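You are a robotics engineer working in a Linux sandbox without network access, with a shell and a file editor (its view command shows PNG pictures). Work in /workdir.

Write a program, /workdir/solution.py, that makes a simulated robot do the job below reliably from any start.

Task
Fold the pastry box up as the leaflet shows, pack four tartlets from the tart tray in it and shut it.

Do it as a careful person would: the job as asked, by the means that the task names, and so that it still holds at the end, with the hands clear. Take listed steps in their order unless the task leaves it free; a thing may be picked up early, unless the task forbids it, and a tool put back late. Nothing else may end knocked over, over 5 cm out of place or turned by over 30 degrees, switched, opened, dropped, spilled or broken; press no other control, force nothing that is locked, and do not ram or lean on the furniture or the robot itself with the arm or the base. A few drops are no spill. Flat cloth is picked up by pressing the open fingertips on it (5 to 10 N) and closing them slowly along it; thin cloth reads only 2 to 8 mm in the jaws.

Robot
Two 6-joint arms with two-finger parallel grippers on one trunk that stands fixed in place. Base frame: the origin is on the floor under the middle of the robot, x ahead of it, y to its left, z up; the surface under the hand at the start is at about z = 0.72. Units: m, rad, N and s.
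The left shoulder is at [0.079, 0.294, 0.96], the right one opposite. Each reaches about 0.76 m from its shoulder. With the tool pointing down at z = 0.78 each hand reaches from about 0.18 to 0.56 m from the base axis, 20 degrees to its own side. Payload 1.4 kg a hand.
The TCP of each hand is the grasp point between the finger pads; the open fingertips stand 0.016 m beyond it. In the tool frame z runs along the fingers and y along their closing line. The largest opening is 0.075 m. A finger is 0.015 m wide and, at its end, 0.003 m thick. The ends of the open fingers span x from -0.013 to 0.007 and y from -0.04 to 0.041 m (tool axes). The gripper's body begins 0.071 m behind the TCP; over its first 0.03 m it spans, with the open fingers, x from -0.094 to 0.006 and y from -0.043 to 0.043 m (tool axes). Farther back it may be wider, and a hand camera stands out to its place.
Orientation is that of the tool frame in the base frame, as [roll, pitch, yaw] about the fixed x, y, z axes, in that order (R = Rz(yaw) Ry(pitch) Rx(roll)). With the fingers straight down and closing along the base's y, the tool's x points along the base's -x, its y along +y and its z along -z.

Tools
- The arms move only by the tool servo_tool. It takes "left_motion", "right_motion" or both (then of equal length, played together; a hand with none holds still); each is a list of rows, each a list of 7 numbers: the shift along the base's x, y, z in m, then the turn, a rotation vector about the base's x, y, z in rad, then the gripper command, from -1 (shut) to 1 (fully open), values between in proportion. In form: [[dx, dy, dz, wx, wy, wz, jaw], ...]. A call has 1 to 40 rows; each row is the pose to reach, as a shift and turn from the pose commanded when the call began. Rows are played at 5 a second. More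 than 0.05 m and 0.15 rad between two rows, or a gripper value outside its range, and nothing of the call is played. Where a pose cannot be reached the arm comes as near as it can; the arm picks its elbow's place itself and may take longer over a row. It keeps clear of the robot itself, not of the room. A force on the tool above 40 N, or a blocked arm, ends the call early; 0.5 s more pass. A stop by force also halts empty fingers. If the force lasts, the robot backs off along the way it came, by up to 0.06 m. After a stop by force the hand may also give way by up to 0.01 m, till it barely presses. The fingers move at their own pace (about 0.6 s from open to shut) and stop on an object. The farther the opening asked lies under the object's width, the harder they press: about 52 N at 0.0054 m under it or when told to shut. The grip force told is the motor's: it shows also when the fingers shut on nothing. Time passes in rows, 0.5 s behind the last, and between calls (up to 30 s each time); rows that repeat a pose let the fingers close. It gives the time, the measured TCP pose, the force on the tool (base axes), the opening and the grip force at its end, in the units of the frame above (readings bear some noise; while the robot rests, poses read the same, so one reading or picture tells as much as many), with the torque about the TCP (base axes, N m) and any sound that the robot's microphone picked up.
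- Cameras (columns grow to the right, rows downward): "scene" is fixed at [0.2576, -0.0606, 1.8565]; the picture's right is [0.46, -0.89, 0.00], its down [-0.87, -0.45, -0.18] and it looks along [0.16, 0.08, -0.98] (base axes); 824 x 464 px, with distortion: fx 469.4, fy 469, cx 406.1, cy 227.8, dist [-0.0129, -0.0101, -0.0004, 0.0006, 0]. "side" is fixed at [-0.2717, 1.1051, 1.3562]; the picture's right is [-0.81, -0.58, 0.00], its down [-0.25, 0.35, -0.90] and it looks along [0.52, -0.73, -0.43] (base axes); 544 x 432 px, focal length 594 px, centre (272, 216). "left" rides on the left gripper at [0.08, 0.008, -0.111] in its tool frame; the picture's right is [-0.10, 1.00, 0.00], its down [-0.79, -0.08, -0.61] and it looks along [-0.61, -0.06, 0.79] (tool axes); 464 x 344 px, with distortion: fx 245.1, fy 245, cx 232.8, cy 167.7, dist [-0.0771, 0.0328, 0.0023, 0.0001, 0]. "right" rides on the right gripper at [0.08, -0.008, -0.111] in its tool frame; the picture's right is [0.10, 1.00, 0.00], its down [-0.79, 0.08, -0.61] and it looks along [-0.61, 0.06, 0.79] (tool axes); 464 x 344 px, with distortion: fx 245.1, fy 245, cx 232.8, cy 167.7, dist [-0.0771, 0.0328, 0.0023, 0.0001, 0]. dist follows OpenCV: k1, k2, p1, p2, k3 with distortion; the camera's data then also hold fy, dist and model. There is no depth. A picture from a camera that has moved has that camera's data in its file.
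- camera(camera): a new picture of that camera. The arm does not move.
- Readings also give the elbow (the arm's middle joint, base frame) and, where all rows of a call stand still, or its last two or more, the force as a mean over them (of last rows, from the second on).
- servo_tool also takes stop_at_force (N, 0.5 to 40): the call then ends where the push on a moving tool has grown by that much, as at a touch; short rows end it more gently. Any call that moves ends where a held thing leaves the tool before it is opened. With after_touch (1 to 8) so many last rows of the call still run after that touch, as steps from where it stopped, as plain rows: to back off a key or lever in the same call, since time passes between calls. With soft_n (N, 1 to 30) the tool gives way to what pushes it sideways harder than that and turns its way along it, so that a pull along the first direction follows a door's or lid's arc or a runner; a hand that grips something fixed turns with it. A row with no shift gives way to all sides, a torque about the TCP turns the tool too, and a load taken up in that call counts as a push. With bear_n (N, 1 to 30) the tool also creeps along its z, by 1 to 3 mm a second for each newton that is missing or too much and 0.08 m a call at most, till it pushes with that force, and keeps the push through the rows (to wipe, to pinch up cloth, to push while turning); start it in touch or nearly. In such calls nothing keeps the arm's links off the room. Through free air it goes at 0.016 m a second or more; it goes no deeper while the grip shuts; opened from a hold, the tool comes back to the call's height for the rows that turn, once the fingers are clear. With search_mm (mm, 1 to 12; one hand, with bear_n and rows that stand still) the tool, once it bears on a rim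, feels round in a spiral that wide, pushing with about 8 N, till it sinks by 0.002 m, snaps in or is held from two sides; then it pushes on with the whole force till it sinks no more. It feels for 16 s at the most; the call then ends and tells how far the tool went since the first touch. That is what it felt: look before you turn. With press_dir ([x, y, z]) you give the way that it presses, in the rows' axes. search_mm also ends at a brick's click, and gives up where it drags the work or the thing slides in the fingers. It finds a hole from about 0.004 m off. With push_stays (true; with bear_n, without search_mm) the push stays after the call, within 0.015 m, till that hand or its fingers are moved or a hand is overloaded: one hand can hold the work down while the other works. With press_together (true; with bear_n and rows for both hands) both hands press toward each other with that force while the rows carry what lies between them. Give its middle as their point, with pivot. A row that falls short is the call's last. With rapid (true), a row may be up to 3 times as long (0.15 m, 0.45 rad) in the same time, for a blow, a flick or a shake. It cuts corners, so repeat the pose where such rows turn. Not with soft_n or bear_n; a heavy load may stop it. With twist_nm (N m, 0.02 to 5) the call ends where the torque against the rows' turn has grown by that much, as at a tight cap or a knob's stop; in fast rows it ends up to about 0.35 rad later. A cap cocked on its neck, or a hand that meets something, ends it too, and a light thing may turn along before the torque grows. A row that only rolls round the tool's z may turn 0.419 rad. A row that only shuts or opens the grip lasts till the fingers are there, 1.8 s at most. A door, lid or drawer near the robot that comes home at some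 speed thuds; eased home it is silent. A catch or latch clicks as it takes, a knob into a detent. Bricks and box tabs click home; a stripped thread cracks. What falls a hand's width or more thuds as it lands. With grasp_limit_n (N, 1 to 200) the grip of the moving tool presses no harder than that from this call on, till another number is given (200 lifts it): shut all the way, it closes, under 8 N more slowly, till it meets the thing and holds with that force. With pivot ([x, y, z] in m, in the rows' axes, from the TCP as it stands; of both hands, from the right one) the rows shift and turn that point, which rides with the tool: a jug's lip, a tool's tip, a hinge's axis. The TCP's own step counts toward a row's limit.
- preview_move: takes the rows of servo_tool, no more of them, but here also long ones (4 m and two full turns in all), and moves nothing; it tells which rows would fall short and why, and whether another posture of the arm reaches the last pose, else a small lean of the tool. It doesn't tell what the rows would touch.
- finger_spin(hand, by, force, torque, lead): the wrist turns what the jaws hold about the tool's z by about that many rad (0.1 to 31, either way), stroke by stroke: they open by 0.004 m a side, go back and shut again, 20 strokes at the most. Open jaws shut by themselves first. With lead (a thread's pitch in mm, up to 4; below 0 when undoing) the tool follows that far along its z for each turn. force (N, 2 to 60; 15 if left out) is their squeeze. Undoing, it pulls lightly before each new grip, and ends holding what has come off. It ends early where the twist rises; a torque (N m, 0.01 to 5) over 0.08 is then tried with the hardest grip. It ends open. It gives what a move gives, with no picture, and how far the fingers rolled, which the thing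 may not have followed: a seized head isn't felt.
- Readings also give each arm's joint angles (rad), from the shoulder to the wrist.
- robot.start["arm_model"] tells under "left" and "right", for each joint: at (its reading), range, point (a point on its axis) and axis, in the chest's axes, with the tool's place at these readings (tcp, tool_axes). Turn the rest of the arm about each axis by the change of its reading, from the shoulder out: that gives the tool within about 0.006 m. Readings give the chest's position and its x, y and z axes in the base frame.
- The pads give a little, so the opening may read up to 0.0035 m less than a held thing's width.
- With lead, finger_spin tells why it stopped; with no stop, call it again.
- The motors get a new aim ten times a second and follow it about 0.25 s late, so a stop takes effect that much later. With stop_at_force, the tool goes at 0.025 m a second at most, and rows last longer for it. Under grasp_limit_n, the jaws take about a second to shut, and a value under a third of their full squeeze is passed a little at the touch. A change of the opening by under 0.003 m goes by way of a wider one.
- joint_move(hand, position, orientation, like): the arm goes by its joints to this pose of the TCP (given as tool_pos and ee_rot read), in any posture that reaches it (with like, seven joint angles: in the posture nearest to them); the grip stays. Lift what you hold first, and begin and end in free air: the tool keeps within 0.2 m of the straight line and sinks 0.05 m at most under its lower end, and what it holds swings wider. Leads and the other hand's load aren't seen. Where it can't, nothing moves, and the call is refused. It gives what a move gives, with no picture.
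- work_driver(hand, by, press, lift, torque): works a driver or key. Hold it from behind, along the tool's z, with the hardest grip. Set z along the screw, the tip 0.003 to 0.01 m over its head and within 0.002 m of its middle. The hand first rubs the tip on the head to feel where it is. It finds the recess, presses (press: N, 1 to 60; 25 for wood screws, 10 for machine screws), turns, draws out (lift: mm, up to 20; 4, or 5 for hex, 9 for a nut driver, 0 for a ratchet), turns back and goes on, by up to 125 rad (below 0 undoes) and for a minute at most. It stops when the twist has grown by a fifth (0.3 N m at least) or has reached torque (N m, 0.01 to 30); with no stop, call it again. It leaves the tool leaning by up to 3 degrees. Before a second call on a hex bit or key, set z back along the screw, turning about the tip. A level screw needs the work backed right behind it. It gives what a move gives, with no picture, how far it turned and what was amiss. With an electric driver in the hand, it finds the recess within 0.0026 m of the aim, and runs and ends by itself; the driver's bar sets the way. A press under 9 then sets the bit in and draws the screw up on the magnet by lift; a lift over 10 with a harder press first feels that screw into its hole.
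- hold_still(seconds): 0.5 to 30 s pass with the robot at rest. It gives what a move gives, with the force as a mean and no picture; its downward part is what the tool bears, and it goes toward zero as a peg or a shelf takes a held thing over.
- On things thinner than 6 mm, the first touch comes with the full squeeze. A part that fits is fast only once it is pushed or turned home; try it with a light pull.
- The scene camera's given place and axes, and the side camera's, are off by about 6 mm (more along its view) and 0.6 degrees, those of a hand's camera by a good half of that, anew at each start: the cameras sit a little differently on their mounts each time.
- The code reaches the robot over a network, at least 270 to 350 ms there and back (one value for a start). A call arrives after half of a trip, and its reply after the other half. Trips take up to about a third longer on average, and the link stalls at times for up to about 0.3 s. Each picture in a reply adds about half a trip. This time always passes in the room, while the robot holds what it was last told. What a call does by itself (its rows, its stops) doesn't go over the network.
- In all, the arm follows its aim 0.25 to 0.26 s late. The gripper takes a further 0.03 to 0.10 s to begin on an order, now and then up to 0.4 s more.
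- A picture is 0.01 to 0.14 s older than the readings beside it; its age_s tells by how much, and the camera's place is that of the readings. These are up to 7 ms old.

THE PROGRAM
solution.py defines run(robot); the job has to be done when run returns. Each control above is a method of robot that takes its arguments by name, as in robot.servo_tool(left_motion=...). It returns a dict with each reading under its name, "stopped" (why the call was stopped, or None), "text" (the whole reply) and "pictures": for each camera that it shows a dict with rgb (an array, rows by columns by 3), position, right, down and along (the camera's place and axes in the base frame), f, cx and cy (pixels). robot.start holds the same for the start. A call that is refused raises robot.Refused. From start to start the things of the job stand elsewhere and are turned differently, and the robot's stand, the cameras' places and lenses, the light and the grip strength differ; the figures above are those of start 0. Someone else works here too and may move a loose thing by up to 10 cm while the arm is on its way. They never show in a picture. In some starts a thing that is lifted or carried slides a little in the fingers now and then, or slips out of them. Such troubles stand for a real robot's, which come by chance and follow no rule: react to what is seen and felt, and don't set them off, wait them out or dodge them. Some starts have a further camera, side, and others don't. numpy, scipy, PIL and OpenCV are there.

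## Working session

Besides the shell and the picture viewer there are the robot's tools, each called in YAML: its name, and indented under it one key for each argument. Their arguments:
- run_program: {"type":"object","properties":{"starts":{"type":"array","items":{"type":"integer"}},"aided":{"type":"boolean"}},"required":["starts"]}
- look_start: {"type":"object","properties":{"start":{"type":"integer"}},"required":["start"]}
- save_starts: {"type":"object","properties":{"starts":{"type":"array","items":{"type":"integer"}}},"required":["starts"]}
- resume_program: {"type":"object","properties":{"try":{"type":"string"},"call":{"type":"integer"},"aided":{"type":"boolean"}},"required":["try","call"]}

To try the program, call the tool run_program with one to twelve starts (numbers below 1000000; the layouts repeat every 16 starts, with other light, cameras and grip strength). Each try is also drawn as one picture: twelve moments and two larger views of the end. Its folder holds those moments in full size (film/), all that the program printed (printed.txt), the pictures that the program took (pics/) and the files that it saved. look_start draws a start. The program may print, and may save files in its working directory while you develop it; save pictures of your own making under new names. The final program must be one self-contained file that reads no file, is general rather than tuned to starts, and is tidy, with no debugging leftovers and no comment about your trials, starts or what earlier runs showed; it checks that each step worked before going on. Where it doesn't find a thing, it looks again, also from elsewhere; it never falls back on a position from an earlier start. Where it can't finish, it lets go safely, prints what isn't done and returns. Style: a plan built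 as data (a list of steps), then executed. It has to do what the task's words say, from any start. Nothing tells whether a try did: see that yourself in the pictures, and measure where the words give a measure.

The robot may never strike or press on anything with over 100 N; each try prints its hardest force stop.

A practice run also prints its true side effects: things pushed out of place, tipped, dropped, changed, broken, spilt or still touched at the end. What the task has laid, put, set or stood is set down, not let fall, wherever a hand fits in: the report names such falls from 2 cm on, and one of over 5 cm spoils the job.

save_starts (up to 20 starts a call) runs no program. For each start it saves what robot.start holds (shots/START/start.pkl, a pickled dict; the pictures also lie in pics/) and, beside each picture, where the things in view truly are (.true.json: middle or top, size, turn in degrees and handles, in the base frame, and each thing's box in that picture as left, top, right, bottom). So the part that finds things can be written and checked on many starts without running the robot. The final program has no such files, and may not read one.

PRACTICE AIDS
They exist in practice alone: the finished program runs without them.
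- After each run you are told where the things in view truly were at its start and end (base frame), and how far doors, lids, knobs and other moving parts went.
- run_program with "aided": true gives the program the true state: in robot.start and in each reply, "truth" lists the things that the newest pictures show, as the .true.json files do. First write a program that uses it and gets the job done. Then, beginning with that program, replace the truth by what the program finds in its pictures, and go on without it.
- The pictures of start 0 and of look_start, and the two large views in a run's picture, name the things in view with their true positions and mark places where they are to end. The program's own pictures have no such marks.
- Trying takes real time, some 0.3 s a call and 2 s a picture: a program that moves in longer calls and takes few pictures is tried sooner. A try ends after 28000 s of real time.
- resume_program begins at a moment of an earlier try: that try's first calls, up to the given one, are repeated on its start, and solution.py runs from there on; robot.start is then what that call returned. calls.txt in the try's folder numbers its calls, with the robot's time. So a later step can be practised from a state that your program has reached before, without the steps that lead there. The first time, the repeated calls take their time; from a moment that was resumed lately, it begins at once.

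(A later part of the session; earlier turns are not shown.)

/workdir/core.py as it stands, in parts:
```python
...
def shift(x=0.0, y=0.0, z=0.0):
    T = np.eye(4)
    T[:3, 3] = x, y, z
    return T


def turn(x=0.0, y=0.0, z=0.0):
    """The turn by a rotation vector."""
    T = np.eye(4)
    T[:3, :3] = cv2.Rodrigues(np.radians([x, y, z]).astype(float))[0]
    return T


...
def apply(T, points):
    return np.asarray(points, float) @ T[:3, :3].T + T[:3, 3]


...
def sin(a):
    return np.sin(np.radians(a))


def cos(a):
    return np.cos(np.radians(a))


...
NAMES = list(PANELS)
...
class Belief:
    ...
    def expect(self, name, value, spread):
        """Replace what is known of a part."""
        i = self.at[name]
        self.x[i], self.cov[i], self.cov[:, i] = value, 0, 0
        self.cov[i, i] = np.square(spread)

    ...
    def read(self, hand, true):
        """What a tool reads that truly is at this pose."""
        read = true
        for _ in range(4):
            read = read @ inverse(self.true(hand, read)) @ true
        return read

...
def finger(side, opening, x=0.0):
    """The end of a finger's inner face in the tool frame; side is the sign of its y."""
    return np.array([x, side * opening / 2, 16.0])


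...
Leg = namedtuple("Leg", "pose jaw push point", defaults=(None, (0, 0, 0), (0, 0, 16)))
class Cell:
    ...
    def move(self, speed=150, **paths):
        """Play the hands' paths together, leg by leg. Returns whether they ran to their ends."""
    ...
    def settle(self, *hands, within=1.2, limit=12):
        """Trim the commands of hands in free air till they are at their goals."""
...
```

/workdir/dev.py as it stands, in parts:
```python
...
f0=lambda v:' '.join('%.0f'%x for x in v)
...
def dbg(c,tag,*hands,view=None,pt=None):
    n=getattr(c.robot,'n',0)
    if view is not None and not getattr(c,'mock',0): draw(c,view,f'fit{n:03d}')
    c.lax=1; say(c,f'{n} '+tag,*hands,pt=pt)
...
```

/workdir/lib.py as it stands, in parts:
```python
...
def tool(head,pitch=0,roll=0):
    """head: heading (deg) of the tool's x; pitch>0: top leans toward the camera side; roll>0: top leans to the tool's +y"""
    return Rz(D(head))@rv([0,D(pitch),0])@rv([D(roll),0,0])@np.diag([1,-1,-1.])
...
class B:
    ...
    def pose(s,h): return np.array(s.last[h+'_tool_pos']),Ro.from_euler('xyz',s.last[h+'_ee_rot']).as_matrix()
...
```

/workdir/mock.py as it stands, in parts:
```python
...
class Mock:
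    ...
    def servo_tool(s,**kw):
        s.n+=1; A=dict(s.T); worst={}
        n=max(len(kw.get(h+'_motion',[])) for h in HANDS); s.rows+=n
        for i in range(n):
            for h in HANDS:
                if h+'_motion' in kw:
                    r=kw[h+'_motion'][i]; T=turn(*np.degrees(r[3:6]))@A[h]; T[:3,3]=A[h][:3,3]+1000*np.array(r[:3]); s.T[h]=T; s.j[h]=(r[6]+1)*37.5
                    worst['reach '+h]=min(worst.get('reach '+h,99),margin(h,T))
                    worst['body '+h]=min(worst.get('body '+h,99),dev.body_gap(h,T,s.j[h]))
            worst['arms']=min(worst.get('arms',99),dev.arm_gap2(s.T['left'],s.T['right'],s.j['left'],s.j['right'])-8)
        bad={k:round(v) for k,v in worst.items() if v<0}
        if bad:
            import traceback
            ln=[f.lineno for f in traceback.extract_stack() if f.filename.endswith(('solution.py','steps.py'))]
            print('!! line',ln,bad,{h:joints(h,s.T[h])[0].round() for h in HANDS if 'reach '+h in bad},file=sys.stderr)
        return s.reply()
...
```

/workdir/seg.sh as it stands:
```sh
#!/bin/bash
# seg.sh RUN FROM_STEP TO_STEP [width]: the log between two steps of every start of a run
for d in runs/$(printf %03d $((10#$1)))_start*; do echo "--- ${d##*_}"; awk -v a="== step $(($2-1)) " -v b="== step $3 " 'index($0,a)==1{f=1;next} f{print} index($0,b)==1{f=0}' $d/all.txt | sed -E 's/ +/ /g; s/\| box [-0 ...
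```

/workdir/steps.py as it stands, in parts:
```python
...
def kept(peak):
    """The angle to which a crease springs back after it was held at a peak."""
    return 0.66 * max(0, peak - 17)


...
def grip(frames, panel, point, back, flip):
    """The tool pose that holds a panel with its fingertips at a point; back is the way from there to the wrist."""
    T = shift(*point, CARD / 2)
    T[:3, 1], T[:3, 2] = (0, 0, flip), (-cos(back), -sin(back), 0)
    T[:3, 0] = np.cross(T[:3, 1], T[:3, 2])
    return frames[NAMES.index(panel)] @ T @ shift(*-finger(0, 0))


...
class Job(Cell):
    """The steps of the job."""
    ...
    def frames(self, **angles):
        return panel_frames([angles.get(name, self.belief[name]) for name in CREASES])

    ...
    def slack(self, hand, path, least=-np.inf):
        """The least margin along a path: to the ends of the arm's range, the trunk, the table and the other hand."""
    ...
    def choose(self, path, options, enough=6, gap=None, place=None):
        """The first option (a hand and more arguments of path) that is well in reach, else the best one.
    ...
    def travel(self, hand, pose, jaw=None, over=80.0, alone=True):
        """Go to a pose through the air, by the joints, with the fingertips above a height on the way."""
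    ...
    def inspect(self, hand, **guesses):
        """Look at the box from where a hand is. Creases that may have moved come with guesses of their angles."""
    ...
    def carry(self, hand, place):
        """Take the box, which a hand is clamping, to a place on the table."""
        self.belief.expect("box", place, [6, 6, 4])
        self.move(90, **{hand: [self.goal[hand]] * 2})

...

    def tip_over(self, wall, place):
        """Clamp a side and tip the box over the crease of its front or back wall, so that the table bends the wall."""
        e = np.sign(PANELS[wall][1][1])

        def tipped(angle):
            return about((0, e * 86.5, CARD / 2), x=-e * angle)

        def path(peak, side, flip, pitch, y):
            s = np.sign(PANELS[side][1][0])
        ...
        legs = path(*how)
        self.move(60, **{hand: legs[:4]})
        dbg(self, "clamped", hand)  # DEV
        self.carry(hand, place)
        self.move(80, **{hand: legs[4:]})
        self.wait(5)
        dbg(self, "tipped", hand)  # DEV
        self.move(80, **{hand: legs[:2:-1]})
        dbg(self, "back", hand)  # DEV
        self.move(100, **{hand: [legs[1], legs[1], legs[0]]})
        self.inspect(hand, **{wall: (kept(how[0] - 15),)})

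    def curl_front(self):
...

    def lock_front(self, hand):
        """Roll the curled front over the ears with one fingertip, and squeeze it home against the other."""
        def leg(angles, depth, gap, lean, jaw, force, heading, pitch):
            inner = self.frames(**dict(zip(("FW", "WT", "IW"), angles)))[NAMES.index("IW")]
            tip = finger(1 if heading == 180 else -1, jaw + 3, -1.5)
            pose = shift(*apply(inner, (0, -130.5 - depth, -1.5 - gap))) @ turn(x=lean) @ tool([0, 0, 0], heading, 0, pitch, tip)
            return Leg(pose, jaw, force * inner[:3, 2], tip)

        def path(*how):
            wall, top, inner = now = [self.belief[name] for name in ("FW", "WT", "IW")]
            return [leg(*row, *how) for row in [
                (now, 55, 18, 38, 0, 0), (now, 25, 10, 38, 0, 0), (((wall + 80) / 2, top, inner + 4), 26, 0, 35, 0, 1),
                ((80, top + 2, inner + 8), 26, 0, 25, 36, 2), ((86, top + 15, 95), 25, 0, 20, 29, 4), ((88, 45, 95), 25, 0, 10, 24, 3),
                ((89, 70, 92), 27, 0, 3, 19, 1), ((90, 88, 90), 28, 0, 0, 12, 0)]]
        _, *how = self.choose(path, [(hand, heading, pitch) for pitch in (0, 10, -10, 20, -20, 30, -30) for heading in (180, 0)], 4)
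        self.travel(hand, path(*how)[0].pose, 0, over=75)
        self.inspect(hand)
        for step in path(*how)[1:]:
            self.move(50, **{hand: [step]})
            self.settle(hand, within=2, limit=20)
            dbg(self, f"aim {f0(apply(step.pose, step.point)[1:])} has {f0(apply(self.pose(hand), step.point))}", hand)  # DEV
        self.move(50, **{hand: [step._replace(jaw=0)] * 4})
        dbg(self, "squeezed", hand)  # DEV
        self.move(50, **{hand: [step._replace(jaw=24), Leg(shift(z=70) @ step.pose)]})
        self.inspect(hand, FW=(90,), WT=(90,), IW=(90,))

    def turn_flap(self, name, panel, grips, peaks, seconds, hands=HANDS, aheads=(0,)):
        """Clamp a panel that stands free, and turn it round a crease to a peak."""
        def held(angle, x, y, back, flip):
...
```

```bash
cd /workdir && ./seg.sh 69 19 25 175 | sed -E 's/ (LBE|RBE|RS|LS|RFE|LFE)[0-9]+//g' | grep -vE "^== |choose" | awk '/---/{n=0} n++<12||n>13' | head -28; tail -12 runs/069_start7/all.txt | cut -c1-150 | sed -E 's/ (LBE|RBE|RS|LS|RFE|LFE)[0-9]+//g'
```

```text
--- start4
202 see 0.73 d0.3  FW16 WT1 IW76 
204 aim -140 39 has 0 -140 38 | r -1.1 -140.9 36.7 F -1 -1 0 w0.0 g41  FW16 WT1 IW76 
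208 aim -102 56 has 1 -99 58 | r -0.6 -99.7 56.8 F 0 0 -0 w0.0 g42  FW16 WT1 IW76 
210 aim -69 53 has 1 -69 54 | r -0.6 -86.1 44.9 F -2 -1 0 w36.1  FW16 WT1 IW76 
214 aim -63 41 has 0 -67 35 | r -0.9 -81.8 29.1 F 1 3 -0 w29.2  FW13 IW75 
218 aim -64 27 has 1 -68 27 | r -0.2 -81.5 24.0 F 1 3 -2 w24.5  FW13 IW75 
222 aim -69 16 has -0 -69 16 | r -1.6 -79.8 14.9 F 1 1 0 w19.0  FW13 IW75 
224 aim -76 11 has 1 -75 11 | r -0.9 -82.1 10.9 F 0 1 -0 w11.7  FW13 IW75 
225 squeezed | r -0.9 -82.2 10.7 F 0 0 1 w0.0 g42  FW13 IW75 
227 see 0.88 d0.4  FW13 IW75 
234 see 0.89 d1.3  FW13 IW75 
238 tipped | l -82.4 71.6 88.9 F -1 -1 6 w2.2 g54 | box 6 52 85 y-2 t71 FW13 IW75 BW71 LW1 
239 back | l -83.1 -2.5 15.0 F -2 3 2 w2.2 g54 | box 4 -9 3 y-2 t1 FW13 IW75 BW31 
241 see 0.87 d1.4  FW13 IW75 BW30 
245 see 0.96 d0.6  FW13 IW75 BW30 
246 pinned | r -1.5 -28.8 -1.1 F -0 -2 23 w0.0 g42  FW13 IW75 BW30 
249 see 0.66 d0.9  FW13 IW75 BW30 
252 clamped | l 31.8 259.9 97.6 F 0 -0 0 w2.0 g54  FW13 IW75 LID-1 RW1 
253 turned | l 33.2 84.3 198.6 F 1 1 -1 w2.0 g53  FW13 IW75 LID9 RW1 
257 held | l 33.2 80.3 199.0 F 2 1 -3 w2.0 g54  FW13 IW75 LID8 RW1 TUCK-1 
260 see 0.86 d0.8  FW13 IW75 BW40 
--- start7
200 see 0.71 d0.5  FW16 WT13 IW63 
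202 aim -140 41 has 1 -140 41 | r -0.6 -140.5 39.5 F -1 -1 0 w0.0 g39  FW16 WT13 IW63 
205 aim -101 58 has 1 -100 57 | r -0.8 -100.5 55.9 F 1 -0 -2 w0.0 g39  FW32 WT17 IW83 
209 aim -68 54 has 0 -67 55 | r -0.9 -84.3 46.2 F -1 -1 3 w36.0  FW14 WT20 IW109 
213 aim -63 35 has -1 -68 31 | r -2.7 -82.7 25.3 F 1 0 3 w29.0  FW4 WT20 IW138 
choose right 176 30 36 slack 20
244 see 0.89 d1.2  | box 0 2 1 y-1 t0 FW12 WT12 IW82 BW29 
245 pinned | r -4.3 -29.3 -3.1 F -1 -1 22 w0.0 g40 | box 0 2 1 y-1 t0 FW12 WT12 IW82 BW29 
== step 23 hold ['right', 22] call 246 t580 | box 0 2 1 y-1 t0 FW12 WT12 IW82 BW29 
choose left 92 0 30 284 120 -1 slack 6
248 see 0.80 d0.9  | box 1 1 1 y-0 t0 FW12 WT12 IW82 
251 clamped | l 31.3 259.9 96.9 F -0 0 0 w2.3 g52 | box 1 1 1 y-0 t0 FW12 WT12 IW82 RW1 
252 turned | l 30.8 85.7 196.3 F -1 3 -4 w2.3 g52 | box 2 2 1 y-0 t0 FW12 WT12 IW82 LID8 RW1 
256 held | l 30.6 82.9 197.0 F 2 1 -5 w2.3 g51 | box 1 2 1 y-0 t0 FW12 WT12 IW82 LID7 RW1 TUCK-1 
259 see 0.98 d1.0  | box 1 2 1 y0 t0 FW12 WT12 IW82 BW40 
== step 24 turn_flap ['BW', 'TUCK', 6] call 260 t613 | box 1 2 1 y0 t0 FW12 WT12 IW82 BW40 
choose left 96 30 97 254 90 -1 slack -14
```

```bash
cd /workdir && python3 - <<'EOF'
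s=open('steps.py').read()
a=s.index("    def lock_front("); b=s.index("        self.move(50, **{hand: [step._replace(jaw=0)] * 4})")
s=s[:a]+'''    def lock_front(self, hand):
        """Raise the front wall with one finger, tip its curled end over the ears with the other, and squeeze it home."""
        def leg(side, y, z, lean, jaw, push, heading, pitch):
            tip = finger(side if heading == 180 else -side, jaw, -1.5)
            return Leg(shift(0, y, z) @ turn(x=lean) @ tool([0, 0, 0], heading, 0, pitch, tip), jaw, (0, *push), tip)

        def behind(angle):
            wall = self.frames(FW=angle)[NAMES.index("FW")]
            at = apply(wall, (0, -132, 0)) + (0, 6, -6.7) if angle < 48 else apply(wall, (0, -122.5, 0))
            return at[1], max(4, at[2])

        def paths(*how):
            start = self.belief["FW"]
            y, z = behind(start)
            rising = [(-1, *behind(a), 42, 62, (a - start) / 30 * np.array([sin(a), cos(a)])) for a in np.linspace(start, 86, 8)]
            return [[leg(*row, *how) for row in rows] for rows in [
                [(-1, y - 62, z + 60, 42, 62, (0, 0))], [(-1, y - 9, z, 42, 62, (0, 0))], rising[:4], rising[4:],
                [(-1, -90, 34, 42, 39, (2.5, 0)), (-1, -89.5, 31, 22, 31, (2, -1))],
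                [(1, -65, 29, 12, 25, (0, -3))], [(1, -69, 19, 5, 20, (0, -3))], [(1, -73, 12, 0, 16, (0, -1))], [(1, -77, 11, 0, 12, (0, 0))]]]
        _, *how = self.choose(lambda *how: sum(paths(*how), []), [
            (hand, heading, pitch) for pitch in (0, 10, -10, 20, -20, 30, -30) for heading in (180, 0)], 4)
        self.travel(hand, paths(*how)[0][0].pose, 62, over=75)
        self.inspect(hand)
        for *legs, step in paths(*how)[1:]:
            self.move(50, **{hand: [*legs, step]})
            self.settle(hand, within=2)
            dbg(self, f"aim {f0(apply(step.pose, step.point)[1:])} has {f0(apply(self.pose(hand), step.point))}", hand)  # DEV
'''+s[b:]
s=s.replace("def tip_over(self, wall, place):","def tip_over(self, wall, place, then=None):")
s=s.replace('''        dbg(self, "back", hand)  # DEV
        self.move(100, **{hand: [legs[1], legs[1], legs[0]]})''','''        dbg(self, "back", hand)  # DEV
        if then is not None:
            self.carry(hand, then)
        self.move(100, **{hand: [legs[1], legs[1], legs[0]]})''')
open('steps.py','w').write(s)
EOF
cat > t8.py <<'EOF'
import mock,steps,dev
from steps import *
j=Job(mock.Mock(6))
for n,v in dict(RS=88,LS=88,RFE=90,LFE=90,RBE=82,LBE=82,FW=90,WT=90,IW=90).items(): j.belief.expect(n,v,1)
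A=np.arange(0,155,7)
def best(w,grips,hands=['left']):
    R=[]
    for h in hands:
      for g in grips:
        ok=np.array([j.slack(h,[grip(j.frames(**{w:a}),w,g[:2],g[2],g[3])])>2 for a in A]); R.append(ok)
    rest=0; out=[]
    for _ in range(3):
        pk=0
        for ok in R:
            for i in np.flatnonzero((A>=rest-3)&(A<=rest+31)):
                k=i
                while k<len(A) and ok[k]: k+=1
                if k>i: pk=max(pk,A[k-1])
        out.append(pk); rest=kept(pk)
        if pk>=145: break
    return '>'.join(map(str,out))
for x,y in [(385,165),(385,110),(355,130),(415,130)]:
  for lam in (42,52):
    j.belief.expect('BW',lam,1); line=f'{x} {y} {lam}'
    for yaw in (8,16,24):
        j.belief.expect('box',(x,y,yaw),1); line+=f' |{yaw}:'
        for w,s in (('RW',1),('LW',-1)):
            line+=' '+best(w,[(s*97,254,90-s*o,-s) for o in (15,0,-10)]+[(s*98,256,90-s*o,s) for o in (30,42)])
        line+=' T'+best('TUCK',[(0,299,90+p,f) for p in (0,20,-20,40,-40) for f in (1,-1)])
    print(line)
EOF
python3 t8.py
```

```text
385 165 42 |8: 84>154 154 T133>133>133 |16: 91>154 147 T126>126>126 |24: 112>154 0>0>0 T119>119>119
385 165 52 |8: 98>154 140>154 T119>119>119 |16: 105>154 126>154 T119>119>119 |24: 126>154 112>154 T112>112>112
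385 110 42 |8: 91>154 147 T126>126>126 |16: 119>154 133>154 T126>126>126 |24: 126>154 0>0>0 T112>112>112
385 110 52 |8: 105>154 126>154 T119>119>119 |16: 126>154 105>154 T112>112>112 |24: 140>154 154 T105>112>112
355 130 42 |8: 91>154 154 T126>126>126 |16: 112>154 0>0>0 T119>119>119 |24: 119>154 0>0>0 T119>119>119
355 130 52 |8: 112>154 133>154 T119>119>119 |16: 119>154 119>154 T112>112>112 |24: 133>154 0>0>0 T112>112>112
415 130 42 |8: 91>154 147 T133>133>133 |16: 98>154 133>154 T126>126>126 |24: 126>154 126>154 T126>126>126
415 130 52 |8: 105>154 126>154 T119>119>119 |16: 112>154 112>154 T119>119>119 |24: 133>154 154 T112>112>112
```

```bash
cd /workdir && ls && wc -l core.py steps.py dev.py solution.py && cat solution.py
```

```text
__pycache__
col.npy
core.py
dev.py
dv.py
fits.py
lib.py
mock.py
mont.py
old
pics
runs
seg.sh
shots
show.py
sol_keep.py
solution.py
start0
steps.py
t10.py
t2.py
t3.py
t4.py
t5.py
t6.py
t7.py
t8.py
t9.py
t_cal.py
t_col.py
t_ekf.py
t_stiff.py
t_tip.py
v
vis.py
  612 core.py
  573 steps.py
  153 dev.py
   34 solution.py
 1372 total
import sys; sys.path.insert(0,'/workdir')
from dev import *
from steps import *
J=Job
SHOW[0]=('  !!','RESULT')

X=[385]
class At:
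    def __init__(s,dx,y,yaw): s.v=(dx,y,yaw)
    def __call__(s,c): return np.array(s.v)+[c.x0,0,0]
def first(c):
    from_truth(c); c.park('right'); c.x0=np.clip(c.belief['box'][0],385,415)
def side_up(c,side,ear,*at):
    for _ in range(6):
        if c.belief[side]>38: return
        if c.belief[ear]<10: c.pinch_up(ear)
        else: c.lever_up(side,ear,*at)
    print('RESULT side failed'); raise SystemExit
def place(c,at):
    for _ in range(4):
        if np.hypot(*(c.belief['box'][:2]-at[:2]))>25: c.drag(shift(*at[:2],TABLE)@turn(z=c.belief['box'][2]))
def locked(c):
    if c.belief['IW']<70: print('RESULT not locked'); raise SystemExit
PLAN=[(first,),(J.calibrate,'left'),(place,At(-5,175,0)),(J.calibrate,'right'),
      (side_up,'RS','RBE',At(0,175,10),At(0,175,-5)),(side_up,'LS','LBE',At(0,175,-5),At(0,165,0)),
      (J.bend,'RS',(147,143,139),(76,84),14,10),(J.bend,'LS',(147,143,139),(76,84),14,10,At(0,165,0)),
      (J.hold,'right',(0,-45)),(J.fold_ear,'left','LBE',80),(J.fold_ear,'left','RBE',80),(J.let_go,),(J.hold,'left',(0,40)),(J.fold_ear,'right','LFE',80),(J.fold_ear,'right','RFE',80),(J.let_go,),
      (J.tip_over,'FW',At(0,165,0)),(J.curl_front,),(J.hold,'left',(0,35),26),(J.lock_front,'right'),(J.let_go,),(locked,),
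      (J.tip_over,'BW',At(-25,140,4)),(J.hold,'right',(0,-20),22),(J.turn_flap,'BW','TUCK',[(x,284,90+p,f) for p in (0,15,-15,30) for x in (0,-30,30) for f in (1,-1)],(92,86),6,['left']),
      (J.fold_wing,'left','RW'),(J.fold_wing,'left','LW'),(J.let_go,),
      (J.turn_flap,'TUCK','TUCK',[(x,299,90+p,f) for p in (0,15,-15,30,-30) for x in (0,-30,30) for f in (1,-1)],(147,140,130,120),10),
      (J.hold,'right',(0,-83,41),12),(J.shut,'left')]
def run(robot):
    play(begin(robot,Job),PLAN)
```

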